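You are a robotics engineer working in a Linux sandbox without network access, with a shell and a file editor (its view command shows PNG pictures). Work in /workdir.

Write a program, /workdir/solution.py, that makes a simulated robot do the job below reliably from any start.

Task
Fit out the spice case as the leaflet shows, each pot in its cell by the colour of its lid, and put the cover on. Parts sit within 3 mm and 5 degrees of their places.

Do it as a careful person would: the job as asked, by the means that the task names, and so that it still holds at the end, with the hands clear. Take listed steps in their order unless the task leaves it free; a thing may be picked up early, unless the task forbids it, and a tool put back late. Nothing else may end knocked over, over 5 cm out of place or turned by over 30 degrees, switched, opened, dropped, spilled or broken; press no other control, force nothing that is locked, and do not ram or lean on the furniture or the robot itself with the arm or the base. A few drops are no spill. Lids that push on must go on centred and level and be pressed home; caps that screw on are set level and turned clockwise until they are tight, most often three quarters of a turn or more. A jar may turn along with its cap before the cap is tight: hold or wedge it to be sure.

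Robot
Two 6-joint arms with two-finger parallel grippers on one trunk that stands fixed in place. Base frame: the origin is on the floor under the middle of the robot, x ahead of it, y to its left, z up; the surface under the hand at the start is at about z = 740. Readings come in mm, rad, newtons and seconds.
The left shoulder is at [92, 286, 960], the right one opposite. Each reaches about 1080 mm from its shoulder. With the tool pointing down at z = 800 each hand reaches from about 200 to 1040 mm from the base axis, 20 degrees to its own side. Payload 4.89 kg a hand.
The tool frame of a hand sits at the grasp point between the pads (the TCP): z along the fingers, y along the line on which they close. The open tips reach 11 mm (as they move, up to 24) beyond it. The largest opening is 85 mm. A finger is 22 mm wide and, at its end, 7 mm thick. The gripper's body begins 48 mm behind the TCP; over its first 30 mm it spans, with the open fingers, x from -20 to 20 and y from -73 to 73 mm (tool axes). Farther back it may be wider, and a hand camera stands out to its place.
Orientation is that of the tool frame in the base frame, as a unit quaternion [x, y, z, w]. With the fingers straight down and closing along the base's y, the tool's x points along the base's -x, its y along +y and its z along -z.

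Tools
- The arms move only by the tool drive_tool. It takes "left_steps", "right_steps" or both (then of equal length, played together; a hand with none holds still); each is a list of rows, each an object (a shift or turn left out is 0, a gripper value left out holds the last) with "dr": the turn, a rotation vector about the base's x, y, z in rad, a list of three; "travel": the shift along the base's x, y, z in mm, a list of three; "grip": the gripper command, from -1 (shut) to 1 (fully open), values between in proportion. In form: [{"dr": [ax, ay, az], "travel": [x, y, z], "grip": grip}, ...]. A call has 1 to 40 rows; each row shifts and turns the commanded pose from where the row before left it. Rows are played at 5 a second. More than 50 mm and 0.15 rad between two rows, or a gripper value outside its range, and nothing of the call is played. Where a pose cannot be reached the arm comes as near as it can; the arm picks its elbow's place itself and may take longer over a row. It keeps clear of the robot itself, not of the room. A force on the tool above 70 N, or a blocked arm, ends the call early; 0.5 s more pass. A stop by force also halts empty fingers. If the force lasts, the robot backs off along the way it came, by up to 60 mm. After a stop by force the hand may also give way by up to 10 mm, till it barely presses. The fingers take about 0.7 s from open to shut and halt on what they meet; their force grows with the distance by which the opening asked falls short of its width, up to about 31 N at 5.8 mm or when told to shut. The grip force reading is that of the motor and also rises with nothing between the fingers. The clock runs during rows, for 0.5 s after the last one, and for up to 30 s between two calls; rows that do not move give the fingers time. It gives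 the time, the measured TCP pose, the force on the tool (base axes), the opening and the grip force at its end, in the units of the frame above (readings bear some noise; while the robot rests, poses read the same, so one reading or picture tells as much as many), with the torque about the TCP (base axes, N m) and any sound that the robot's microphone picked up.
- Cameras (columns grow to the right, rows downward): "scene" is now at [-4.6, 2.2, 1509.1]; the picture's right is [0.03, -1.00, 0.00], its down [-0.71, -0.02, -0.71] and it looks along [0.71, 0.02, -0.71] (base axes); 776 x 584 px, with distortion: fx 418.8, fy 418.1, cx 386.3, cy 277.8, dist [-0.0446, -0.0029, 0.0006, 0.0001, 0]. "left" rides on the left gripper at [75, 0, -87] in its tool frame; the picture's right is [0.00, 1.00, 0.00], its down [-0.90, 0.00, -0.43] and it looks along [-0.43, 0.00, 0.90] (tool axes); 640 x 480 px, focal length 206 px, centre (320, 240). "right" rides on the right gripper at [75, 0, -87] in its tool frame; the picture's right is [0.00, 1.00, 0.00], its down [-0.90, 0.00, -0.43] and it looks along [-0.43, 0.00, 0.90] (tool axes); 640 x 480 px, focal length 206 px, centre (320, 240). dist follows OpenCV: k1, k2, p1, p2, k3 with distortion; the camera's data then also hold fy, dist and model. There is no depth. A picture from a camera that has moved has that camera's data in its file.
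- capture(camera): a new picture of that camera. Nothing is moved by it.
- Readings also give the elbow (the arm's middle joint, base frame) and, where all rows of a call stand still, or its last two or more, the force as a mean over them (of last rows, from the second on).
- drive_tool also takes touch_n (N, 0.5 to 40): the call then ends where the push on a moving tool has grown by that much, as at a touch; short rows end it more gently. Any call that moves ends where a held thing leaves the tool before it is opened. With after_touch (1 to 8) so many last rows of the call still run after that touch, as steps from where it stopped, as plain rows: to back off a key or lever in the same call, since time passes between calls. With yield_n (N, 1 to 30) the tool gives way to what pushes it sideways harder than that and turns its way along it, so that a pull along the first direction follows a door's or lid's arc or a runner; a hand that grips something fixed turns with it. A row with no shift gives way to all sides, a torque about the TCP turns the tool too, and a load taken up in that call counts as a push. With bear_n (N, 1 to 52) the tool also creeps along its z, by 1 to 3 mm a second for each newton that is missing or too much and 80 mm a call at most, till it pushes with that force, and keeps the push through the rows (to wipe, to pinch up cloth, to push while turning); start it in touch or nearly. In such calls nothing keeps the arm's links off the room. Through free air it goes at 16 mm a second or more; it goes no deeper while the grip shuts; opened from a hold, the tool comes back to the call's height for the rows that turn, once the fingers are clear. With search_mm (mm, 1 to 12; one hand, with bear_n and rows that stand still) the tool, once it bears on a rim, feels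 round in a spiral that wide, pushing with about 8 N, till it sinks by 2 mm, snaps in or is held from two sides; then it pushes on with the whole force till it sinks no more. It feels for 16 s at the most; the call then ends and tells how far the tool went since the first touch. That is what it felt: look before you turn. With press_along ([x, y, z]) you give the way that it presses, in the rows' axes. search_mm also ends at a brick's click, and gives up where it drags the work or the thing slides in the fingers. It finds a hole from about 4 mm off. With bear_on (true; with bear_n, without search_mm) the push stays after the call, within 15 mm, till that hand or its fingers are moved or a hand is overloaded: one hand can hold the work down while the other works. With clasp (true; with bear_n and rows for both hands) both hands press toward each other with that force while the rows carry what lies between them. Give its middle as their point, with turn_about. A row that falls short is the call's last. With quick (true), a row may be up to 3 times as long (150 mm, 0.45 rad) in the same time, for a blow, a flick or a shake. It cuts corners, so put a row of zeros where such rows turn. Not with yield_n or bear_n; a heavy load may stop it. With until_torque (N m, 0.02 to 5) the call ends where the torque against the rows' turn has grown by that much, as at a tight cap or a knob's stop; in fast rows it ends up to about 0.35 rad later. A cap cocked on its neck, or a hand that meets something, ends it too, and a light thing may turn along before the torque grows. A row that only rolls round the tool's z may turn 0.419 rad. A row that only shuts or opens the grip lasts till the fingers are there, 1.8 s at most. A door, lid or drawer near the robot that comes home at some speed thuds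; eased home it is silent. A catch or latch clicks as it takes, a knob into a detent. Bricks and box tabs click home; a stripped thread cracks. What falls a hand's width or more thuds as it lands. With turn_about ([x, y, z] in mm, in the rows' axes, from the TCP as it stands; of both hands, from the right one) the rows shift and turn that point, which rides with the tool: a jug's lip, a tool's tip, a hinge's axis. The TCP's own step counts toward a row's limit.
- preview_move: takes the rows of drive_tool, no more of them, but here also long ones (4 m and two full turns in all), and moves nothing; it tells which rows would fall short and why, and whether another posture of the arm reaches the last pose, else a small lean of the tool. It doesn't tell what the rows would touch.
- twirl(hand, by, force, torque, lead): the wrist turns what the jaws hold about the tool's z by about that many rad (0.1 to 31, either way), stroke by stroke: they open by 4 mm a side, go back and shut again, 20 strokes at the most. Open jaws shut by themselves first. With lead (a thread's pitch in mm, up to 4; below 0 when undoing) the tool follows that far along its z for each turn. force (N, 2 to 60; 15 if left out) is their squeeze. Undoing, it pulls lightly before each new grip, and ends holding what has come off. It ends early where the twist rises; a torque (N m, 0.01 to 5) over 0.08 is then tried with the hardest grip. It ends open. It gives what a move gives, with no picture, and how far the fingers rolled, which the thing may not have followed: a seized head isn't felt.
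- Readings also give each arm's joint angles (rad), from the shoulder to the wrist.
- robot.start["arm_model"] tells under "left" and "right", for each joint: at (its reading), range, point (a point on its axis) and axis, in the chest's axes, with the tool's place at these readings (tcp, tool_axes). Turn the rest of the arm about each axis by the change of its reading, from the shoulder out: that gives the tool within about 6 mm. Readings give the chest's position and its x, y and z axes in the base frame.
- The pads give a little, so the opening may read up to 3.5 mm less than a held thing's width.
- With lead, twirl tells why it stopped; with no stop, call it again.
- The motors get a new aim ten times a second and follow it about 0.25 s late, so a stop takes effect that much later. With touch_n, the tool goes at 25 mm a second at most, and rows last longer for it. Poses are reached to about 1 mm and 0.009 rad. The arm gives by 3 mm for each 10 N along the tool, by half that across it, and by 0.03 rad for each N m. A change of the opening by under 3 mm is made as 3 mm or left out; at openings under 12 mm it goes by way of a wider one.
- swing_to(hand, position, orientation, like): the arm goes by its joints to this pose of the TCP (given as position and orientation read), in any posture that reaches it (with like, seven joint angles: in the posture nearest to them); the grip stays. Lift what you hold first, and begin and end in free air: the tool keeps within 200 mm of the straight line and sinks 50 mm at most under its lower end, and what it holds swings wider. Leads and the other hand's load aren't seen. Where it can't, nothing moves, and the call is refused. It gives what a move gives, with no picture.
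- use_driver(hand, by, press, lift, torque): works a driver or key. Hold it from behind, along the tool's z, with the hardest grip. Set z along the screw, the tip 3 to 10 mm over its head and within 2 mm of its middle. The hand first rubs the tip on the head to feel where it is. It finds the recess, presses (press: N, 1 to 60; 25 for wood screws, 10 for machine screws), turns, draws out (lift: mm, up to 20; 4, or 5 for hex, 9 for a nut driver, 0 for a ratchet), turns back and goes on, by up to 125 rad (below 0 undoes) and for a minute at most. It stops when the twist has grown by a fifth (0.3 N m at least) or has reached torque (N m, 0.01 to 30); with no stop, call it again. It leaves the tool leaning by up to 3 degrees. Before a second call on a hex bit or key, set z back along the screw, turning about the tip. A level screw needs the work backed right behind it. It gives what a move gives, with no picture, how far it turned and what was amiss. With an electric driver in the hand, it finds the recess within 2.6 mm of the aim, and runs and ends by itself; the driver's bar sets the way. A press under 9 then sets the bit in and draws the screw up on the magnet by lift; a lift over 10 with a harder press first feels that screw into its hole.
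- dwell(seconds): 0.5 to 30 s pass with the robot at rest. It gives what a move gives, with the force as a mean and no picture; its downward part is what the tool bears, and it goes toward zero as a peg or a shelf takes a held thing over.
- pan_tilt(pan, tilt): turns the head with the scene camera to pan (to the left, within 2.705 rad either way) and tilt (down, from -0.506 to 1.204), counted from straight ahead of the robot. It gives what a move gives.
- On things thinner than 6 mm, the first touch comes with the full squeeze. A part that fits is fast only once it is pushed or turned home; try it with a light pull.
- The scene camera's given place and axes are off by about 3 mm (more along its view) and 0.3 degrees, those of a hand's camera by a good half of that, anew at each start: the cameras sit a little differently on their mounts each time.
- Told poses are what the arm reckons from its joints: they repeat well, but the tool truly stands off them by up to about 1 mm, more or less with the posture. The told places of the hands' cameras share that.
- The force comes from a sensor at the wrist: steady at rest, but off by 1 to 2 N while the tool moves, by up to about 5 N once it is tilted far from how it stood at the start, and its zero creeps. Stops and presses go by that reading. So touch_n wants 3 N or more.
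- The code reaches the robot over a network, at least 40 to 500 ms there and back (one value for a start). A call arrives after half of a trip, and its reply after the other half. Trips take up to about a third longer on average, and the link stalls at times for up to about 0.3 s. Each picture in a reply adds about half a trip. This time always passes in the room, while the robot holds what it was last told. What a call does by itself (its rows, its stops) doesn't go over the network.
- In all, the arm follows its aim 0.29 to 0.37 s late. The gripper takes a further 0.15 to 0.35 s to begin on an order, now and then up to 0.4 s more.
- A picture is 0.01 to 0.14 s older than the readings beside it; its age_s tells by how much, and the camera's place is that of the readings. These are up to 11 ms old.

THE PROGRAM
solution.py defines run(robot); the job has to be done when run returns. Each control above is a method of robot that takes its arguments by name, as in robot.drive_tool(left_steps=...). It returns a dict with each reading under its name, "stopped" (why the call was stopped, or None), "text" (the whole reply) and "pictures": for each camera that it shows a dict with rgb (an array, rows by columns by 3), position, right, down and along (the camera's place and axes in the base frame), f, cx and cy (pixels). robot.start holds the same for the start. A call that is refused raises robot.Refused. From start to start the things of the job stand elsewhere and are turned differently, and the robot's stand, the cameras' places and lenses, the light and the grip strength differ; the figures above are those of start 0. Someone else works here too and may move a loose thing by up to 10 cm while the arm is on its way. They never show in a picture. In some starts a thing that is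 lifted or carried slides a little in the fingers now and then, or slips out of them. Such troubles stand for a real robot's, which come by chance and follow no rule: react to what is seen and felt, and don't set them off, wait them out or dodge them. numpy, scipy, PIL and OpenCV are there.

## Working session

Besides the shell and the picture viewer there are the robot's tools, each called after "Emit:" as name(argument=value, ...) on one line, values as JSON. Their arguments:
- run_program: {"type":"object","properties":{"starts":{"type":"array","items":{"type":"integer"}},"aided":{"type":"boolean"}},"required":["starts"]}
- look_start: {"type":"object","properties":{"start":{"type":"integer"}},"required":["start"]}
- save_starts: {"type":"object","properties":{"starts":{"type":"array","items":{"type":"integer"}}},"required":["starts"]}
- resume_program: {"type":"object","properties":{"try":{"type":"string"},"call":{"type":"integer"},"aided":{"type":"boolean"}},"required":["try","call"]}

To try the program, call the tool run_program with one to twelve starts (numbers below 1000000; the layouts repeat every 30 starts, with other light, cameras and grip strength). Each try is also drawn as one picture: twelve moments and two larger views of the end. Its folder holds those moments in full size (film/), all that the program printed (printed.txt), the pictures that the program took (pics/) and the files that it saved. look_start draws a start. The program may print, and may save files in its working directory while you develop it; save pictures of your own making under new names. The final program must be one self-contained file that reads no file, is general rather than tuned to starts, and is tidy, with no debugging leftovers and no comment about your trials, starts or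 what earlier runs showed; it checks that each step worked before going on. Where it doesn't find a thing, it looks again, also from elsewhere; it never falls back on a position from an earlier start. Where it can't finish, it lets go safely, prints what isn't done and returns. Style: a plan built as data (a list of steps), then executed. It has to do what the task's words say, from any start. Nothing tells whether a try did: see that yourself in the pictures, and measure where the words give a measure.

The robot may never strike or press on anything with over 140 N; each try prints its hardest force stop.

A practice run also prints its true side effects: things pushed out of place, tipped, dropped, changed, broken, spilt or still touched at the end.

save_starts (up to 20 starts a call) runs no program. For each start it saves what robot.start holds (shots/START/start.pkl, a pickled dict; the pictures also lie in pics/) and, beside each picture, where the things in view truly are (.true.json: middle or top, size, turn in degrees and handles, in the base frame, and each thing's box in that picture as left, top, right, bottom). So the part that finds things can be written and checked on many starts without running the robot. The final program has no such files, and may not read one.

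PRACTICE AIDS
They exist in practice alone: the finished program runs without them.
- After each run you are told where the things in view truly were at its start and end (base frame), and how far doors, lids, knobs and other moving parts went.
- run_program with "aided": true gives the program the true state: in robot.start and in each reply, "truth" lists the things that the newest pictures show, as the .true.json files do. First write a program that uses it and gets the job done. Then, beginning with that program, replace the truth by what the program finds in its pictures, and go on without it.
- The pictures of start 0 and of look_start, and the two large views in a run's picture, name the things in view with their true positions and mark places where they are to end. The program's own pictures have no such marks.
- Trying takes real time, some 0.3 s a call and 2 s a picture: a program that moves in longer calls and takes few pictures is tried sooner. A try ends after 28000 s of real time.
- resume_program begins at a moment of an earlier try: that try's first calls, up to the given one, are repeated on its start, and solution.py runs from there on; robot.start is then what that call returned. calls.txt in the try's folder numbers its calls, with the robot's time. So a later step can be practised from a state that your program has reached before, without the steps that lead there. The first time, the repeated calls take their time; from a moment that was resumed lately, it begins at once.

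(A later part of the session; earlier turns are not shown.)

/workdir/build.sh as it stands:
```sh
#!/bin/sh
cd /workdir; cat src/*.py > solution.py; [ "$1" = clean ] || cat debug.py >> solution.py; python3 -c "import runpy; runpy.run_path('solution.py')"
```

```bash
cd /workdir && cat src/3_arm.py && cat debug.py && cat sum.py
```

```text
# ---------------------------------------------------------------- moving
# A hand's frame is its tool frame turned upright: z points back up the fingers, x away from the
# camera, and the fingers close along y.

UPRIGHT = np.diag([-1.0, 1.0, -1.0, 1.0])
FAST, STEADY, SLOW, CREEP = 45, 22, 12, 3     # mm a row
CLEAR = TABLE + 96                            # whatever is carried passes above this
HOVER = TABLE + 125                           # the empty hand travels above this


class Trouble(Exception):
    """Something went wrong that a fresh look and another try may mend."""


def fingertip(opening):
    """How far the fingers reach beyond the grasp point."""
    return np.interp(opening, (24, 40, 60, 85), (24, 22.5, 19, 11))


def hand_points(opening):
    """Points on the outside of fingers, knuckles, body and camera."""
    tip, inner = -fingertip(opening), opening / 2
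    profile = [(0, 0), (7, 0), (0, 15), (9, 15), (0, 37), (14, 37), (33, 45)]
    points = [(x, side * (inner + y), tip + z)
              for (y, z), x, side in product(profile, (-11, 0, 11), (-1, 1))]
    points += product((-20, 20), (-70, -35, 0, 35, 70), (48, 63, 78))
    points += product((-42, 42), (-30, 0, 30), (80, 100, 120))
    return np.array(points + list(product((-95, -55), (-22, 0, 22), (75, 105))))


class Arm:
    def __init__(self, robot, side, readings):
        self.robot, self.side, self.readings = robot, side, readings
        model = robot.start["arm_model"][side]
        joints, across = np.array(model["point"]), np.array(model["axis"][1])
        flat = joints - np.outer(joints @ across, across)
        self.shoulder = joints[0] + robot.start["chest position"]
        self.offset = (model["tcp"] - joints[0]) @ across
        self.length = norm(flat[3] - flat[1]) + norm(flat[4] - flat[3])
        self.wrist = (joints[6] - joints[5]) @ model["axis"][5]
        self.tool = (model["tcp"] - joints[5]) @ model["tool_axes"][2]
        self.home = pose(330, self.shoulder[1] * 1.2, TABLE + 260)
        self.hand = self.read_hand()
        self.aim = self.hand                  # the pose that the arm was last told
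        self.camera_poses = []                # its camera's, in the hand's frame
        self.mount = np.zeros(6)              # how its camera truly sits, against what is told
        self.held = None                      # the thing in the fingers
        self.first_grip = self.grip = None    # its pose in the hand when it was taken, and now

    def read_hand(self):
        tool = pose(*self.readings[self.side + "_position"])
        tool[:3, :3] = Rotation.from_quat(self.readings[self.side + "_orientation"]).as_matrix()
        return tool @ UPRIGHT

    def note_camera(self, camera):
        """Take the hand's pose from that of its camera, which is told more finely."""
        self.camera_poses.append(inv(self.read_hand()) @ camera)
        self.hand = camera @ inv(np.mean(self.camera_poses, 0))

    def hold(self, thing, place):
        """Note that a thing is in the fingers, and where it is."""
        self.held, thing.pose, thing.fitted = thing, place, False
        self.first_grip = self.grip = inv(self.hand) @ place

    @property
    def opening(self):
        return self.readings[self.side + "_grip_width"]

    @property
    def force(self):
        return np.array(self.readings[self.side + "_wrist_force"])

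    @property
    def moment(self):
        return np.array(self.readings[self.side + "_moment"])

    def posture(self, hand):
        """The heading of the arm, the length that it has to spare, and the twist of its wrist."""
        x, y, z = hand[:3, 3] + self.tool * hand[:3, 2] - self.shoulder
        out = np.sqrt(max(x * x + y * y - self.offset ** 2, 1.0))
        heading = np.arctan2(y, x) - np.arctan2(self.offset, out)
        ahead = np.array([np.cos(heading), np.sin(heading), 0])
        link = unit(np.cross((-ahead[1], ahead[0], 0), hand[:3, 2]))
        spare = self.length - norm(out * ahead + (0, 0, z) - abs(self.wrist) * link)
        twist = np.arctan2(-link @ hand[:3, 1], link @ hand[:3, 0])
        return np.degrees(heading), spare, np.degrees(twist)

    def reaches(self, hand, margin=6.0):
        _, spare, twist = self.posture(hand)
        return margin < spare < self.length - 160 and abs(twist) < 155

    def within_reach(self, hand, margin=2.0):
        """The pose, drawn toward the shoulder as far as is needed to reach it."""
        for _ in range(8):
            lack = margin - self.posture(hand)[1]
            if lack > 0:
                hand = shifted(hand, *lack * unit(self.shoulder[:2] - hand[:2, 3]))
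        return hand

    def path(self, start, end, pace):
        """Poses along a straight move that turns the wrist the way its joint allows."""
        def numbers(hand):
            yaw, pitch, roll = Rotation.from_matrix(hand[:3, :3]).as_euler("ZYX", degrees=True)
            heading = self.posture(hand)[0]
            return np.array([*hand[:3, 3], heading + wrap(yaw - heading), pitch, roll])

        first, last = numbers(start), numbers(end)
        count = int(max(norm((last - first)[:3]) / pace, norm((last - first)[3:]) / 7)) + 1
        return [self.within_reach(pose(*row)) for row in np.linspace(first, last, count + 1)[1:]]

    def drive(self, rows, **options):
        try:
            reply = self.robot.drive_tool(**{self.side + "_steps": rows}, **options)
        except self.robot.Refused as refusal:
            raise Trouble(f"the {self.side} arm refused a move: {refusal}") from refusal
        self.readings.update(reply)
        self.hand = self.read_hand()
        if self.held:
            self.held.pose = self.hand @ self.grip
            if self.opening < 3 or "left the" in (reply["stopped"] or ""):
                lost, self.held, self.aim = self.held, None, self.hand
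                lost.lose()
                raise Trouble(f"the {lost.name} slipped out of the fingers")
        return reply["stopped"]

    def move(self, *waypoints, pace=FAST, opening=None, touch=None, settle=0):
        """Go through the waypoints.  With touch (N), return whether a touch ended the move."""
        poses = [self.aim]
        for waypoint in waypoints:
            poses += self.path(poses[-1], waypoint, pace)
        poses += poses[-1:] * settle
        rows = [{"travel": (end - start)[:3, 3].tolist(), "dr": turn_between(start, end).tolist()}
                for start, end in zip(poses, poses[1:])]
        if opening is not None:
            rows[0]["grip"] = opening / 42.5 - 1
        stopped = None
        while rows and not stopped:
            stopped = self.drive(rows[:40], **({"touch_n": touch} if touch else {}))
            del rows[:40]
        self.aim = self.stopping_place(poses) if stopped else poses[-1]
        astray = norm((self.hand - self.aim)[:3, 3])
        touched = bool(stopped and touch and "as was asked" in stopped)
        if astray > 4 and not touched:
            self.aim = self.hand
        if (stopped or astray > 8) and not touched:
            raise Trouble(stopped or f"the {self.side} arm fell short of its aim")
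        return touched

    def stopping_place(self, poses):
        """The pose on a path that lies nearest to the hand."""
        here, nearest = self.hand, []
        for start, end in zip(poses, poses[1:]):
            step = np.concatenate([(end - start)[:3, 3], 100 * turn_between(start, end)])
            gone = np.concatenate([(here - start)[:3, 3], 100 * turn_between(start, here)])
            step *= np.clip(gone @ step / max(step @ step, 1e-9), 0, 1)
            place = nudge(step / (1, 1, 1, 100, 100, 100), start[:3, 3]) @ start
            nearest.append((norm(gone - step), place))
        return min(nearest, key=lambda pair: pair[0])[1]

    def set_opening(self, opening):
        self.drive([{"grip": min(opening, 85) / 42.5 - 1}])

    def grasp(self, hand, width):
        """Ease the open fingers to a pose, and shut them on something of a width."""
        opening = self.opening
        if self.move(hand, pace=5, touch=5):
            raise Trouble("the fingers met something on their way")
        self.set_opening(0)
        if abs(self.opening - width) > 3.6:
            self.set_opening(max(opening, self.opening + 8))
            raise Trouble("the fingers did not get hold of it")

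    def travel(self, target, opening=None):
        """Take the empty hand to a pose, over everything on the table."""
        if self.aim[2, 3] < HOVER - 15:
            self.move(shifted(self.aim, z=HOVER - self.aim[2, 3]), pace=STEADY)
        self.move(self.within_reach(target), opening=opening, settle=2)

    def park(self):
        if norm((self.aim - self.home)[:3, 3]) > 20:
            self.travel(self.home)




# ======== development logging, not part of the program
import pickle as _pk, time as _tm
np.set_printoptions(precision=2, suppress=True, linewidth=200)
def _p(T):
    if T is None: return 'None'
    e=Rotation.from_matrix(T[:3,:3]).as_euler('ZYX',degrees=True)
    return '(%.2f %.2f %.2f | %.2f %.1f %.1f)'%(*T[:3,3],*e)
_S={'n':0,'pic':0,'clock':0,'log':[],'sup':0}
def _log(*a): print('[c%d p%d t%.0f]'%(_S['n'],_S['pic'],_S['clock']),*a,flush=True)
def _state(b):
    ts=[b.case]+b.parts
    return dict(things=[(None if t.pose is None else t.pose.copy(),t.fitted,t.inspected) for t in ts],stray=[t.is_stray for t in ts],last=[t.last_seen for t in ts],
        arms=[(a.mount.copy(),ts.index(a.held) if a.held else None,a.grip,a.aim,a.first_grip) for a in b.arms],
        table=(b.table.pose[:2,3],*(2*b.table.shape.solids[0].half[:2]),yaw_of(b.table.pose)),head=b.head_mount.copy())
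class _Rec:
    def __init__(s,r): s.r=r; s.start=r.start; s.Refused=r.Refused; _S['log'].append(('start',{},s.strip(r.start)))
    def strip(s,d):
        d=dict(d); d['pictures']={k:{a:b for a,b in v.items() if a!='rgb'} for k,v in d['pictures'].items()}; return d
    def __getattr__(s,n):
        def f(**kw):
            st=_state(_S['bench']) if 'bench' in _S else None
            r=getattr(s.r,n)(**kw); _S['n']+=1; _S['pic']+=len(r['pictures']); _S['clock']=r.get('clock',_S['clock'])
            _S['log'].append((n,kw,s.strip(r),st))
            extra=[l for l in r['text'].split('\n') if not l.startswith(('left','right','chest','head','clock','taken')) and 'as was asked' not in l]
            if extra: _log('TEXT',extra)
            for t in (r.get('truth') or []) if n=='capture' else []:
                c=np.array(t.get('centre',t.get('middle',[0,0,0]))); k=_S.setdefault('tr',{}).setdefault(t['name'],[])
                b=_S.get('bench')
                mine=[x for x in (b.things if b else []) if x.shape.kind.split()[-1] in t['name']]
                if any(norm((apply(x.pose,(0,0,t['size'][2]/2))-c))<4 for x in mine) and k: continue
                if not any(norm(c-o)<4 for o in k):
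                    if k and ('divider' not in t['name'] or len(k)>2): _log('      TRUTH',t['name'],c,t.get('yaw'),'tilt',t.get('tilt'))
                    k.append(c)
            return r
        return f
def _wrap(owner,name,show):
    g=owner if isinstance(owner,dict) else None
    if not (name in g if g else hasattr(owner,name)): return
    f=g[name] if g else getattr(owner,name)
    def w(*a,**k):
        gen=show(*a,**k); next(gen)
        try: r=f(*a,**k)
        except Trouble as e:
            _log('  !',name,e,'sup %.2f'%_S['sup']); raise
        try: gen.send(r)
        except StopIteration: pass
        return r
    if g: g[name]=w
    else: setattr(owner,name,w)
def _on(owner):
    def d(f): _wrap(owner,f.__name__[1:],f)
    return d
@_on(globals())
def _fit(views,thing,*a,**k):
    r=yield; _S['sup']=r; _S['fitted']=thing.pose
    if 'hook' in _S: _S['hook'](views,thing,r)
@_on(globals())
def _sightings(*a,**k):
    r=yield; _S['merit']=[round(float(m),2) for m,_ in r]
    if len(a[0])>4: _S.setdefault('sv',{})[a[1]]=_S['merit']
@_on(globals())
def _slot_darkness(v,p):
    r=yield; _log('slots %.3f yaw %.0f sup %.2f'%(r,yaw_of(p),_S['sup']))
@_on(globals())
def _step_evidence(*a):
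    r=yield; _log('  step evidence %.2f'%r)
@_on(Bench)
def _find_case(s,*a):
    _S['bench']=s
    yield; _log('case',_p(s.case.pose),'table',_p(s.table.pose),s.table.shape.solids[0].half[:2],'mounts',[(a.mount*[1,1,1,1e3,1e3,1e3]) for a in s.arms],s.head_mount[:3])
@_on(Bench)
def _survey(s,*a):
    t=_tm.process_time(); yield; _log('survey cpu %.1f'%(_tm.process_time()-t))
    for p in s.parts:
        if not p.fitted: _log('   ','FALLEN'*p.is_stray,p.name,_p(p.pose),_S.get('sv',{}).get(p.shape))
@_on(Bench)
def _carry_out(s,step):
    _log('STEP',step.part,_p(step.place)); yield
@_on(Bench)
def _confirm(s,v,t):
    b=t.pose; yield; _log('  confirm',t.name,_p(t.pose),'moved',_p(inv(b)@t.pose),_S['merit'])
@_on(Bench)
def _pick_up(s,t,c):
    _log('  pick',c.arm.side,'cost %.1f'%c.cost,_p(c.pick),c.turn,c.seating); r=yield; _log('  picked',r,c.arm.opening,c.arm.readings[c.arm.side+'_grip_force'])
@_on(Bench)
def _measure_held(s,arm,*a):
    b=arm.grip; L=[]; _S['hook']=lambda v,t,r: L.append(r); yield; del _S['hook']; _log('  held change',_p(inv(b)@arm.grip),'sup %.2f %.2f'%(L[0],max(L)),arm.opening,'at',_p(arm.held.pose))
@_on(Bench)
def _track_case(s,*a):
    b=s.case.pose; r=yield; _log('  case change',_p(inv(b)@s.case.pose),'sup %.2f'%_S['sup'],r)
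@_on(Bench)
def _line_up(s,arm,t):
    n=_S['n']; yield; _log('  lined',_S['n']-n,_p(inv(t)@arm.held.pose),arm.force,arm.moment)
@_on(Bench)
def _lower(s,arm,g,*a,**k):
    r=yield; _log('  lowered',a,_p(inv(g)@arm.held.pose),arm.force@g[:3,:3],arm.moment@g[:3,:3])
@_on(Bench)
def _feel_in(s,arm,g):
    n=_S['n']; f,m=arm.force,arm.moment; r=yield
    if _S['n']>n: _log('  felt',sum(x[0]!='capture' for x in _S['log'][n+1:]),r,_S.pop('sw',''),_p(inv(g)@arm.held.pose),' '.join('%.1f/%.2f'%((np.array(x[2][arm.side+'_wrist_force'])-f)[2],(np.array(x[2][arm.side+'_moment'])-m)@g[:3,1]) for x in _S['log'][n+1:] if x[0]!='capture'))
@_on(Bench)
def _set_down(s,arm,spot):
    _log('  set down',_p(spot)); yield
@_on(Bench)
def _check_seat(s,v,t,place):
    n=_S['n']; r=yield; _log('  seat',t.name,r,_p(inv(s.case.pose@place)@_S['fitted']),'sup %.2f'%_S['sup'],'looks',(_S['n']-n+1)//2)
@_on(Bench)
def _measure_swing(s,arm):
    r=yield; _S['sw']=_S.get('sw','')+'<%+.1f>'%r
@_on(Bench)
def _square_up(s,arm,l):
    b=arm.grip; yield; _log('  squared',_p(inv(b)@arm.grip))
@_on(Bench)
def _strays(s,v,part,centre,*a):
    r=yield; _log('STRAYS' if len(v)==3 else 'strays',part.name,centre[:2,3].round(),' '.join('%.2f %s'%(m,_p(t.pose@t.shape.standing)) for m,t in r[:1]),[round(float(m),2) for m,_ in r[1:5]])
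@_on(Bench)
def _hand_over(s,g):
    _log('TEXT hand over'); yield
_run=run
def run(robot):
    t=_tm.time()
    try: _run(_Rec(robot))
    finally:
        _pk.dump(_S['log'],open('calls.pkl','wb')); _log('END real %.0f cpu %.0f'%(_tm.time()-t,_tm.process_time())); print(' '*3000)
import sys,re,glob
full='-f' in sys.argv
for a in [a for a in sys.argv[1:] if a!='-f']:
  n,_,st=a.partition(':')
  for d in sorted(glob.glob('/workdir/runs/%03d_start%s'%(int(n),st or '*'))):
    print('==',d.split('/')[-1]); cur=None; out=[]
    def flush():
        global cur
        if cur and (full or cur[1]): print(cur[0][:420])
        cur=None
    ok=0
    for l in open(d+'/printed.txt'):
        l=l.rstrip(); m=re.match(r'\[c(\d+) p\d+ t\d+\] +(.*)',l); c,t=(m.group(1),m.group(2)) if m else ('',l)
        nums=[float(x) for x in re.findall(r'-?\d+\.\d+',t)]
        if not t.strip(): continue
        if t.startswith('STEP'): flush(); cur=['c'+c+' '+t[5:t.index('(')],False]; nl=0
        elif t.startswith('pick ') and cur:
            cur[0]+=' '+t.split()[1][0].upper()
            if abs(nums[5])+abs(nums[6])>0: cur[0]+='(tilt %.0f,%.0f)'%(nums[5],nums[6])
        elif t.startswith('picked False') and cur: cur[0]+=' MOVED'; cur[1]=True
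        elif t.startswith('set down') and cur: cur[0]+=' relay'
        elif t.startswith('felt') and cur:
            k,e=t.split()[1:3]
            if e!='(0,': cur[0]+=' catch%s%s'%(k,'-' if '-' in e else '+'); nl+=1; cur[1]|=nl>2
        elif t.startswith('lowered') and cur:
            cur[0]+=' gap%.1f'%nums[2]; cur[1]|=abs(nums[2])>=2
        elif t.startswith('held change') and cur:
            if max(map(abs,nums[:3]))>2.5 or max(map(abs,nums[3:6]))>2: cur[0]+=' c%s held[%.1f %.1f %.1f|%.1f %.1f]'%(c,*nums[:5]); cur[1]=True
        elif t.startswith('case change') and cur:
            if max(map(abs,nums[:3]))>2.5 or 'False' in t: cur[0]+=' c%s case[%.1f %.1f|%.1f s%.2f]'%(c,nums[0],nums[1],nums[3],nums[6]); cur[1]=True
        elif t.startswith('seat') and cur:
            cur[0]+=' seat%s[%.1f %.1f %.1f|%.1f %.1f s%.2f]'%('' if 'True' in t else 'BAD',*nums[:3],*nums[4:7]); cur[1]|='True' not in t or 'looks 1' not in t; ok+='True' in t
        elif t.startswith(('TRUTH','TEXT','END','FALLEN','STRAYS')) or not m or 'None' in t:
            k=cur and [ '   ..',False]; 
            if cur and not t.startswith('END'): cur[1]=cur[1] or len(cur[0])>6
            flush(); print('  c'+c,t[:260], 'seated %d'%ok if t.startswith('END') else '', l[:20] if t.startswith('END') else ''); cur=k
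    flush()
```

```bash
cd /workdir && ./build.sh && wc -l solution.py
```

```text
1965 solution.py
```

Emit:
run_program(starts=[3,11,5,14], aided=true)

```text
start 3: the program ran to its end; ended at 4089 s after 1928 calls; force stops 0; side effects: none; picture: runs/018_start3/film.png
truly, at the start (base frame, mm): spice case middle [779.0, -140.0, 766.0], turned -100.0 degrees; long divider middle [855.0, 158.0, 776.0], turned -102.0 degrees; long divider middle [886.0, 151.0, 776.0], turned -102.0 degrees; long divider middle [917.0, 144.0, 776.0], turned -102.0 degrees; short divider middle [566.0, -410.0, 776.0], turned -93.0 degrees; short divider middle [598.0, -412.0, 776.0], turned -93.0 degrees; short divider middle [630.0, -414.0, 776.0], turned -93.0 degrees; paprika pot middle [788.0, 142.0, 773.0], turned -171.0 degrees; saffron pot middle [940.0, 339.0, 773.0], turned -129.0 degrees; turmeric pot middle [568.0, 147.0, 773.0], turned -91.0 degrees; cardamom pot middle [631.0, 337.0, 773.0], turned -170.0 degrees; fennel pot middle [605.0, 227.0, 773.0], turned 76.0 degrees; juniper pot middle [690.0, 78.0, 773.0], turned -102.0 degrees; sumac pot middle [680.0, 265.0, 773.0], turned -92.0 degrees; mace pot middle [763.0, 365.0, 773.0], turned -146.0 degrees; clove pot middle [598.0, 64.0, 773.0], turned -67.0 degrees
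truly, at the end (base frame, mm): spice case middle [762.0, -137.0, 766.0], turned -97.0 degrees; long divider middle [810.0, -143.0, 766.0], turned 83.0 degrees; long divider middle [757.0, -137.0, 766.0], turned 83.0 degrees; long divider middle [704.0, -130.0, 766.0], turned 83.0 degrees; short divider middle [655.0, 14.0, 758.0], turned 14.0 degrees; short divider middle [598.0, -412.0, 776.0], turned -93.0 degrees; short divider middle [630.0, -414.0, 776.0], turned -93.0 degrees; paprika pot middle [788.0, 142.0, 773.0], turned -171.0 degrees; saffron pot middle [940.0, 339.0, 773.0], turned -129.0 degrees; turmeric pot middle [568.0, 147.0, 773.0], turned -91.0 degrees; cardamom pot middle [631.0, 337.0, 773.0], turned -170.0 degrees; fennel pot middle [605.0, 227.0, 773.0], turned 76.0 degrees; juniper pot middle [690.0, 78.0, 773.0], turned -102.0 degrees; sumac pot middle [680.0, 265.0, 773.0], turned -92.0 degrees; mace pot middle [763.0, 365.0, 773.0], turned -146.0 degrees; clove pot middle [598.0, 64.0, 773.0], turned -67.0 degrees

start 11: the program ran to its end; ended at 1045 s after 519 calls; force stops 0; side effects: none; picture: runs/018_start11/film.png
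truly, at the start (base frame, mm): spice case middle [781.0, 2.0, 766.0], turned 95.0 degrees; long divider middle [798.0, 272.0, 776.0], turned -70.0 degrees; long divider middle [828.0, 283.0, 776.0], turned -70.0 degrees; long divider middle [858.0, 294.0, 776.0], turned -70.0 degrees; short divider middle [521.0, -293.0, 776.0], turned -99.0 degrees; short divider middle [552.0, -298.0, 776.0], turned -99.0 degrees; short divider middle [584.0, -303.0, 776.0], turned -99.0 degrees; paprika pot middle [687.0, 262.0, 773.0], turned -101.0 degrees; saffron pot middle [681.0, 418.0, 773.0], turned -98.0 degrees; turmeric pot middle [521.0, 254.0, 773.0], turned -81.0 degrees; cardamom pot middle [529.0, 440.0, 773.0], turned -125.0 degrees; fennel pot middle [541.0, 326.0, 773.0], turned 73.0 degrees; juniper pot middle [597.0, 108.0, 773.0], turned 142.0 degrees; sumac pot middle [612.0, 344.0, 773.0], turned -68.0 degrees; mace pot middle [609.0, 447.0, 773.0], turned -75.0 degrees; clove pot middle [525.0, 139.0, 773.0], turned -85.0 degrees
truly, at the end (base frame, mm): spice case middle [781.0, 2.0, 766.0], turned 95.0 degrees; long divider middle [734.0, -2.0, 766.0], turned -84.0 degrees; long divider middle [787.0, 3.0, 766.0], turned -85.0 degrees; long divider middle [839.0, 8.0, 766.0], turned -85.0 degrees; short divider middle [768.0, -52.0, 766.0], turned -175.0 degrees; short divider middle [763.0, 1.0, 766.0], turned -175.0 degrees; short divider middle [758.0, 53.0, 766.0], turned -175.0 degrees; paprika pot middle [716.0, -84.0, 781.0], turned -96.0 degrees; saffron pot middle [711.0, -31.0, 781.0], turned -156.0 degrees; turmeric pot middle [706.0, 22.0, 781.0], turned -120.0 degrees; cardamom pot middle [700.0, 75.0, 781.0], turned 180.0 degrees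; fennel pot middle [768.0, -79.0, 781.0], turned 38.0 degrees; juniper pot middle [763.0, -26.0, 781.0], turned 117.0 degrees; sumac pot middle [758.0, 26.0, 781.0], turned -108.0 degrees; mace pot middle [754.0, 80.0, 781.0], turned -130.0 degrees; clove pot middle [821.0, -74.0, 781.0], turned -80.0 degrees

start 5: the program ran to its end; ended at 1207 s after 641 calls; force stops 0; side effects: none; picture: runs/018_start5/film.png
truly, at the start (base frame, mm): spice case middle [848.0, -110.0, 766.0], turned 22.0 degrees; long divider middle [926.0, 188.0, 776.0], turned -89.0 degrees; long divider middle [958.0, 188.0, 776.0], turned -89.0 degrees; long divider middle [990.0, 189.0, 776.0], turned -89.0 degrees; short divider middle [692.0, -424.0, 776.0], turned -88.0 degrees; short divider middle [724.0, -423.0, 776.0], turned -88.0 degrees; short divider middle [756.0, -422.0, 776.0], turned -88.0 degrees; paprika pot middle [836.0, 157.0, 773.0], turned -100.0 degrees; saffron pot middle [829.0, 329.0, 773.0], turned 129.0 degrees; turmeric pot middle [618.0, 142.0, 773.0], turned -153.0 degrees; cardamom pot middle [622.0, 332.0, 773.0], turned 91.0 degrees; fennel pot middle [619.0, 242.0, 773.0], turned -68.0 degrees; juniper pot middle [694.0, 74.0, 773.0], turned -94.0 degrees; sumac pot middle [710.0, 252.0, 773.0], turned -91.0 degrees; mace pot middle [748.0, 397.0, 773.0], turned -77.0 degrees; clove pot middle [625.0, 58.0, 773.0], turned -20.0 degrees
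truly, at the end (base frame, mm): spice case middle [848.0, -110.0, 766.0], turned 22.0 degrees; long divider middle [830.0, -66.0, 766.0], turned 22.0 degrees; long divider middle [850.0, -116.0, 766.0], turned 22.0 degrees; long divider middle [870.0, -165.0, 766.0], turned 22.0 degrees; short divider middle [841.0, -93.0, 766.0], turned 112.0 degrees; short divider middle [890.0, -74.0, 766.0], turned 112.0 degrees; paprika pot middle [747.0, -72.0, 781.0], turned -108.0 degrees; saffron pot middle [796.0, -52.0, 781.0], turned 106.0 degrees; turmeric pot middle [845.0, -32.0, 781.0], turned 154.0 degrees; cardamom pot middle [895.0, -13.0, 781.0], turned 68.0 degrees; fennel pot middle [766.0, -121.0, 781.0], turned -136.0 degrees; juniper pot middle [816.0, -100.0, 781.0], turned -148.0 degrees; sumac pot middle [865.0, -81.0, 781.0], turned -159.0 degrees; mace pot middle [914.0, -61.0, 781.0], turned -159.0 degrees; clove pot middle [785.0, -169.0, 781.0], turned -73.0 degrees; nigella pot middle [835.0, -150.0, 781.0], turned -177.0 degrees

start 14: the program ran to its end; ended at 1341 s after 570 calls; force stops 0; side effects: caddy pot cardamom on the floor; picture: runs/018_start14/film.png
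truly, at the start (base frame, mm): spice case middle [805.0, -73.0, 766.0], turned -89.0 degrees; long divider middle [909.0, 271.0, 776.0], turned -85.0 degrees; long divider middle [941.0, 274.0, 776.0], turned -85.0 degrees; long divider middle [973.0, 277.0, 776.0], turned -85.0 degrees; short divider middle [712.0, -328.0, 776.0], turned -108.0 degrees; short divider middle [743.0, -338.0, 776.0], turned -108.0 degrees; short divider middle [773.0, -348.0, 776.0], turned -108.0 degrees; paprika pot middle [835.0, 213.0, 773.0], turned -57.0 degrees; saffron pot middle [748.0, 393.0, 773.0], turned 21.0 degrees; turmeric pot middle [627.0, 218.0, 773.0], turned -86.0 degrees; cardamom pot middle [577.0, 308.0, 773.0], turned -124.0 degrees; fennel pot middle [665.0, 331.0, 773.0], turned -80.0 degrees; juniper pot middle [704.0, 137.0, 773.0], turned 176.0 degrees; sumac pot middle [730.0, 292.0, 773.0], turned -86.0 degrees; mace pot middle [683.0, 498.0, 773.0], turned 27.0 degrees; clove pot middle [621.0, 113.0, 773.0], turned -154.0 degrees
truly, at the end (base frame, mm): spice case middle [805.0, -73.0, 766.0], turned -89.0 degrees; long divider middle [853.0, -72.0, 766.0], turned -89.0 degrees; long divider middle [799.0, -73.0, 766.0], turned -89.0 degrees; long divider middle [746.0, -74.0, 766.0], turned -89.0 degrees; short divider middle [823.0, -20.0, 766.0], turned 1.0 degrees; short divider middle [824.0, -73.0, 766.0], turned 1.0 degrees; short divider middle [825.0, -126.0, 766.0], turned 1.0 degrees; paprika pot middle [878.0, 8.0, 781.0], turned -101.0 degrees; saffron pot middle [878.0, -46.0, 781.0], turned -38.0 degrees; turmeric pot middle [880.0, -98.0, 781.0], turned -87.0 degrees; cardamom pot middle [381.0, 117.0, 21.0], turned 80.0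 degrees; fennel pot middle [665.0, 331.0, 773.0], turned -80.0 degrees; juniper pot middle [704.0, 137.0, 773.0], turned 176.0 degrees; sumac pot middle [730.0, 292.0, 773.0], turned -86.0 degrees; mace pot middle [683.0, 498.0, 773.0], turned 27.0 degrees; clove pot middle [621.0, 113.0, 773.0], turned -154.0 degrees
```

```bash
cd /workdir; python3 sum.py 18:14 | grep -v '^   \.\.$' | cut -c1-250 | head -40; python3 sum.py 18:11 | grep -v '^   \.\.$' | cut -c1-250; python3 sum.py 18:5 | grep -v '^   \.\.$'| cut -c1-250
```

```text
== 018_start14
c325 yellow pot  R
  c332 TEXT ['stopped in row 5 (right hand): the held thing left the tool; the commanded pose is now the measured one']  
  c Trouble with the yellow pot: the yellow pot slipped out of the fingers.  
c365 green pot  R
  c371 TEXT ['stopped in row 8 (right hand): the held thing left the tool; the commanded pose is now the measured one']  
  c Trouble with the green pot: the green pot slipped out of the fingers.  
  c372 TEXT ['heard: thud']  
  c374 TRUTH cardamom pot [381. 117.  21.] 80.0 tilt 90  
  c393 STRAYS green pot [579. 306.]  []  
  c393 green pot None []  
c393 green pot 
  c Trouble with the green pot: no green pot is in sight.  
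  c415 STRAYS green pot [579. 306.]  []  
  c415 green pot None []  
c415 green pot 
  c Trouble with the green pot: no green pot is in sight.  
  c437 STRAYS green pot [579. 306.]  []  
  c437 green pot None []  
c437 green pot 
  c Trouble with the green pot: no green pot is in sight.  
  c459 STRAYS green pot [579. 306.]  []  
  c459 green pot None []  
c459 green pot 
  c Trouble with the green pot: no green pot is in sight.  
  c481 STRAYS green pot [579. 306.]  []  
  c481 green pot None []  
c481 green pot 
  c Trouble with the green pot: no green pot is in sight.  
  c503 STRAYS green pot [579. 306.]  []  
  c503 green pot None []  
c503 green pot 
  c Trouble with the green pot: no green pot is in sight.  
  c525 STRAYS green pot [579. 306.]  []  
  c525 green pot None []  
c525 green pot 
  c Trouble with the green pot: no green pot is in sight.  
  c547 STRAYS green pot [579. 306.]  []  
  c547 green pot None []  
c547 green pot 
== 018_start11
c251 orange pot  L c259 held[1.6 0.1 -3.9|0.0 -0.2] gap0.6 seat[0.3 1.0 0.6|-0.1 0.0 s0.81]
c287 green pot  L
  c298 TRUTH paprika pot [716. -84. 781.] -96.0 tilt 0  
c306 teal pot  L
  c312 TEXT ['stopped in row 5 (left hand): the held thing left the tool; the commanded pose is now the measured one']  
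  c Trouble with the teal pot: the teal pot slipped out of the fingers.  
c498 cover  R gap-1.1 seat[-2.3 -0.0 -1.4|-0.0 0.1 s0.80]
  c The case is fitted out and covered.  
  c519 END real 996 cpu 61 seated 20 [c519 p129 t1045] EN
== 018_start5
c35 long divider 
  c Trouble with the long divider: the long divider is not where it was.  
  c61 STRAYS long divider [926. 187.] 0.12 (931.64 201.33 739.12 | 90.13 -2.9 -10.2) [0.12]  
c61 long divider  L(tilt -5,0) c73 held[-0.5 -0.3 -3.4|-0.4 1.2] catch3+ gap0.1 seat[-0.4 -0.1 -0.0|-0.4 0.0 s0.95]
c110 long divider  L(tilt -5,4) relay gap-0.1 R catch3- c157 held[-0.7 0.0 0.4|0.0 3.0] catch3+ c173 held[0.6 -0.1 -0.1|-0.1 -3.0] gap0.3 seat[0.1 -0.1 0.2|-0.2 -0.0 s0.97]
c191 long divider  L(tilt -15,8) relay gap3.7 R gap0.2 seat[-0.3 0.0 0.3|0.0 -0.0 s0.97]
c298 short divider  R
  c308 TEXT ['stopped in row 5 (right hand): the held thing left the tool; the commanded pose is now the measured one']  
  c Trouble with the short divider: the short divider slipped out of the fingers.  
c596 tube  R c608 held[0.8 -1.0 -3.3|1.3 -4.0] c611 held[-0.6 1.0 10.7|-1.1 6.4] gap5.2 c618 held[-0.2 0.6 -16.3|1.8 0.1] seat[1.2 0.8 0.4|0.0 -0.0 s0.93]
c621 cover  R gap0.3 seat[-2.0 0.8 -0.0|-0.0 -0.0 s0.84]
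  c The case is fitted out and covered.  
  c641 END real 1214 cpu 119 seated 20 [c641 p165 t1207] EN
```

```bash
cd /workdir && python3 sum.py 18:3 | grep -v '^   \.\.$' | grep -v STRAYS | cut -c1-250 | head -90
```

```text
== 018_start3
c35 long divider  L relay c47 held[0.2 -0.1 -4.5|-0.2 -0.3] gap-0.3 R
  c59 TEXT ['stopped in row 7 (right hand): the held thing left the tool; the commanded pose is now the measured one']  
  c Trouble with the long divider: the long divider slipped out of the fingers.  
  c63 TRUTH long divider [636. -19. 744.] 86.0 tilt 90  
  c89 FALLEN long divider (635.53 -18.94 740.00 | -94.38 0.0 0.0) None  
c89 long divider  L
  c96 TEXT hand over  
   .. relay gap-0.4 R catch2+ catch2- catch2- catch2+ catch2+ catch2- catch2- catch2- catch2+
  c Trouble with the long divider: the long divider does not go home.  
c376 short divider  R catch3- catch2+ catch3+ catch3+ catch3+ catch1+ catch3+ catch1+ catch1+
  c Trouble with the short divider: the short divider does not go home.  
c536 short divider  R catch3+ catch3+ catch3+ catch1+ catch3+ catch1+ catch1+ catch1+ catch1+
  c Trouble with the short divider: the short divider does not go home.  
c686 short divider  R catch3+ catch3+ catch3+ catch3+ catch1+ catch1+ catch1+ catch1+ catch2+
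  c Trouble with the short divider: the short divider does not go home.  
c841 short divider  R catch3+ catch3+ catch3+ catch3+ catch1+ catch1+ catch1+ catch1+ catch1+
  c Trouble with the short divider: the short divider does not go home.  
c998 short divider  R catch3+ catch3+ catch3+ catch3+ catch1+ catch1+ catch1+ catch1+ catch1+
  c Trouble with the short divider: the short divider does not go home.  
c1160 short divider  R catch3+ catch3+ catch3+ catch3+ catch1+ catch1+ catch1+ catch1+ catch1+
  c Trouble with the short divider: the short divider does not go home.  
c1316 short divider  R catch3+ catch3+ catch3+ catch1+ catch1+ catch1+ catch1+ catch1+ catch1+
  c Trouble with the short divider: the short divider does not go home.  
c1466 short divider  R catch3+ catch3+ catch3+ catch1+ catch3+ catch1+ catch1+ catch1+ catch1+
  c Trouble with the short divider: the short divider does not go home.  
c1619 short divider  R catch3+ catch3- catch3+ catch3+ catch3+ catch3+ catch1+ catch1+ catch1+
  c Trouble with the short divider: the short divider does not go home.  
c1775 short divider  R catch3+ catch3+ catch3+ catch3+ catch3+ catch1+ catch1+ catch1+ catch1+
  c Trouble with the short divider: the short divider does not go home.  
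   .. relay gap-0.8
  c Not done: short divider, short divider, short divider, red pot, orange pot, yellow pot, green pot, teal pot, blue pot, purple pot, pink pot, brown pot, black pot, grey pot, white pot, tube, cover  
  c1928 END real 4117 cpu 298 seated 3 [c1928 p393 t4089] E
```

```bash
cd /workdir && grep -n '' runs/018_start3/printed.txt | awk -F'[][]' '{split($2,a," "); c=substr(a[1],2)+0; if ((c>=100 && c<=150) || (c>=376 && c<=450)) print}' | grep -v 'pot (' | cut -c1-210 | head -120
```

```text
74:[c103 p35 t334]   set down (599.18 -225.35 740.00 | 60.00 0.0 0.0)
75:[c105 p36 t338]   held change (-1.48 0.61 -0.00 | -0.22 -0.0 -0.0) sup 0.75 0.78 8.0 at (600.56 -224.71 834.58 | 59.58 0.1 0.0)
76:[c108 p36 t346]   lowered () (2.53 -1.37 -0.41 | 0.03 -0.2 0.0) [-0.06 -0.5   1.1 ] [0.03 0.09 0.04]
77:[c115 p38 t359]   confirm long divider (602.22 -222.84 739.72 | 60.09 -0.0 0.0) moved (1.16 -0.01 0.12 | 0.06 0.2 -0.0) [0.41, 0.14]
78:[c115 p38 t359]   pick right cost 0.8 (0.00 0.00 38.00 | 0.00 0.0 0.0) 0 180
79:[c117 p39 t364]   confirm long divider (602.82 -222.65 739.93 | 60.11 0.0 0.0) moved (0.46 -0.42 0.20 | 0.02 0.0 -0.0) [0.62]
80:[c120 p39 t372]   picked True 8.0 21.0
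81:[c123 p40 t379]   held change (-0.18 0.18 0.03 | -0.12 0.0 -0.0) sup 0.70 0.74 8.0 at (827.68 -148.09 835.52 | 79.54 -0.1 -0.1)
82:[c123 p40 t379]   case change (-0.80 0.40 0.13 | -0.02 0.0 0.0) sup 0.98 True
83:[c126 p40 t386]   squared (-0.04 0.00 -0.33 | -0.00 0.1 -0.0)
84:[c128 p41 t388]   held change (-0.09 0.01 0.02 | 0.01 0.0 0.0) sup 0.71 0.71 8.0 at (828.33 -147.21 799.32 | 79.54 0.0 -0.1)
85:[c128 p41 t388]   case change (-0.19 -0.00 -0.02 | -0.02 0.0 0.0) sup 0.99 True
86:[c131 p41 t394]   lined 3 (0.24 0.02 0.24 | -0.06 0.0 -0.2) [0.7 0.9 0.1] [-0.14  0.1   0.02]
87:[c135 p43 t400]   felt 2 (1, True) <+0.3><-1.7> (0.52 -0.35 31.53 | -0.06 -0.1 -0.2) 0.0/-0.08 1.5/-0.27
88:[c138 p44 t404]   held change (0.85 -0.02 -0.09 | -0.03 -0.1 -0.0) sup 0.69 0.74 8.0 at (828.14 -145.90 835.92 | 79.53 -0.1 -0.1)
89:[c138 p44 t404]   case change (0.11 -0.30 -0.11 | 0.06 0.0 0.0) sup 0.98 True
90:[c141 p44 t412]   squared (0.01 -0.00 0.24 | -0.00 -0.0 -0.0)
91:[c143 p45 t413]   held change (-0.86 0.02 0.03 | 0.01 0.0 -0.0) sup 0.71 0.71 8.0 at (827.53 -148.01 799.22 | 79.53 -0.1 -0.1)
92:[c143 p45 t413]   case change (-0.15 0.24 0.10 | -0.04 0.0 0.0) sup 0.99 True
93:[c148 p45 t424]   lined 5 (-0.32 -0.40 0.13 | 0.19 -0.1 -0.2) [0.7 0.2 0.3] [-0.02  0.11  0.02]
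214:[c376 p110 t867]   case change (-0.10 -0.24 0.16 | -0.01 -0.0 0.0) sup 0.92 True
215:[c376 p110 t867]   seat long divider True (0.25 0.27 0.03 | -0.02 0.1 0.0) sup 0.96 looks 1
216:[c376 p110 t867] STEP short divider (-53.00 18.75 8.00 | 90.00 0.0 0.0)
217:[c381 p112 t877]   confirm short divider (566.36 -410.43 757.50 | 86.86 -0.0 0.0) moved (-0.23 -0.55 -0.91 | -0.17 -0.0 0.0) [0.39, 0.19]
218:[c381 p112 t877]   step evidence -1.00
219:[c381 p112 t877]   step evidence -1.00
220:[c381 p112 t877]   pick right cost 3.0 (0.00 0.00 38.00 | 0.00 0.0 0.0) 0 0
221:[c383 p113 t882]   confirm short divider (566.37 -410.19 757.63 | -93.21 0.0 -0.0) moved (-0.24 -0.00 0.12 | -0.07 0.0 0.0) [0.62]
222:[c386 p113 t889]   picked True 8.0 20.6
223:[c389 p114 t897]   held change (-0.03 0.05 0.02 | -0.24 0.0 -0.0) sup 0.93 0.93 8.0 at (804.94 -90.40 835.75 | -10.86 -0.3 0.2)
224:[c389 p114 t897]   case change (-0.03 0.27 -0.57 | 0.07 0.0 -0.0) sup 0.95 True
225:[c392 p114 t904]   squared (-0.14 -0.00 -0.32 | 0.00 0.3 -0.0)
226:[c394 p115 t906]   held change (-0.08 0.06 0.03 | 0.03 0.0 -0.0) sup 0.97 0.97 8.0 at (804.65 -89.55 791.15 | -10.31 0.1 0.1)
227:[c394 p115 t906]   case change (0.02 -0.08 0.16 | 0.00 0.0 -0.0) sup 0.92 True
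228:[c401 p115 t921]   lined 7 (0.20 -0.07 -0.44 | -0.05 0.1 0.2) [-0.1  0.7  0.9] [-0.09 -0.03  0.02]
229:[c404 p115 t928]   felt 3 (-1, False)  (0.41 0.10 17.17 | -0.05 -0.1 0.0) 0.0/0.12 -0.1/0.07 7.6/0.00
230:[c407 p116 t932]   held change (0.03 -0.01 -0.00 | -0.05 -0.0 0.0) sup 0.92 0.92 8.0 at (807.31 -91.55 836.13 | -10.37 0.0 -0.3)
231:[c407 p116 t932]   case change (0.22 0.10 0.01 | -0.04 0.0 -0.0) sup 0.95 True
232:[c410 p116 t940]   squared (0.04 -0.00 0.45 | -0.00 -0.1 0.0)
233:[c412 p117 t942]   held change (0.03 -0.02 0.01 | 0.03 0.0 0.0) sup 0.97 0.97 8.0 at (807.19 -91.34 791.31 | -10.31 -0.1 -0.3)
234:[c412 p117 t942]   case change (-0.19 -0.24 0.16 | 0.00 0.0 -0.0) sup 0.92 True
235:[c413 p117 t944]   lined 1 (0.18 -0.08 -0.55 | -0.03 0.0 -0.3) [0.1 0.1 0.5] [-0.02  0.03  0.03]
236:[c415 p117 t949]   felt 2 (1, False)  (0.67 0.09 25.25 | -0.03 -0.3 -0.3) 0.4/0.03 3.6/-0.11
237:[c418 p118 t953]   held change (-0.33 -0.01 -0.01 | -0.06 0.0 0.0) sup 0.92 0.92 8.0 at (807.47 -91.21 835.90 | -10.37 -0.1 -0.3)
238:[c418 p118 t953]   case change (0.07 0.40 -0.05 | -0.01 0.0 0.0) sup 0.95 True
239:[c421 p118 t961]   squared (0.01 -0.00 0.31 | 0.00 -0.0 0.0)
240:[c423 p119 t963]   held change (0.33 -0.01 0.02 | 0.05 0.0 0.0) sup 0.98 0.98 8.0 at (807.83 -91.58 791.34 | -10.33 -0.1 -0.3)
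241:[c423 p119 t963]   case change (0.14 -0.05 -0.13 | -0.02 0.0 -0.0) sup 0.92 True
242:[c426 p119 t969]   lined 3 (0.26 -0.11 -0.06 | -0.01 0.0 -0.3) [0.5 0.5 0.7] [-0.07  0.08  0.02]
243:[c429 p119 t977]   felt 3 (1, False)  (0.50 0.32 17.75 | -0.12 -0.3 -0.3) 0.4/-0.02 0.2/0.08 7.6/-0.03
244:[c432 p120 t981]   held change (0.30 -0.02 -0.07 | -0.06 -0.0 0.0) sup 0.92 0.92 8.0 at (807.53 -91.18 836.50 | -10.40 -0.1 0.2)
245:[c432 p120 t981]   case change (-0.15 0.38 -0.00 | 0.02 0.0 -0.0) sup 0.95 True
246:[c435 p120 t988]   squared (-0.16 -0.01 -3.98 | 0.00 0.3 -0.0)
247:[c437 p121 t990]   held change (-0.38 0.06 0.03 | 0.09 0.0 -0.0) sup 0.95 0.95 8.0 at (807.62 -90.93 790.90 | -10.30 -0.0 0.2)
248:[c437 p121 t990]   case change (-0.23 -0.13 0.03 | -0.00 0.0 -0.0) sup 0.92 True
249:[c439 p121 t995]   lined 2 (-0.03 -0.06 0.10 | 0.00 0.0 0.2) [0.4 0.3 0.5] [-0.03  0.07  0.01]
250:[c442 p121 t1002]   felt 3 (1, False)  (-0.32 0.17 16.91 | -0.11 -0.3 0.2) -0.1/-0.03 0.1/-0.01 7.1/-0.10
251:[c445 p122 t1006]   held change (-0.19 -0.01 -0.03 | -0.10 -0.0 0.0) sup 0.93 0.93 8.0 at (807.56 -90.71 835.79 | -10.40 -0.1 0.2)
252:[c445 p122 t1006]   case change (0.03 -0.25 0.05 | 0.03 0.0 -0.0) sup 0.95 True
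253:[c448 p122 t1014]   squared (-0.05 0.00 0.47 | -0.00 0.1 0.0)
254:[c450 p123 t1016]   held change (0.21 0.02 0.03 | 0.10 0.0 -0.0) sup 0.96 0.96 8.0 at (807.35 -91.03 791.50 | -10.30 0.1 0.2)
255:[c450 p123 t1016]   case change (0.21 0.17 0.16 | -0.02 0.0 -0.0) sup 0.93 True
```

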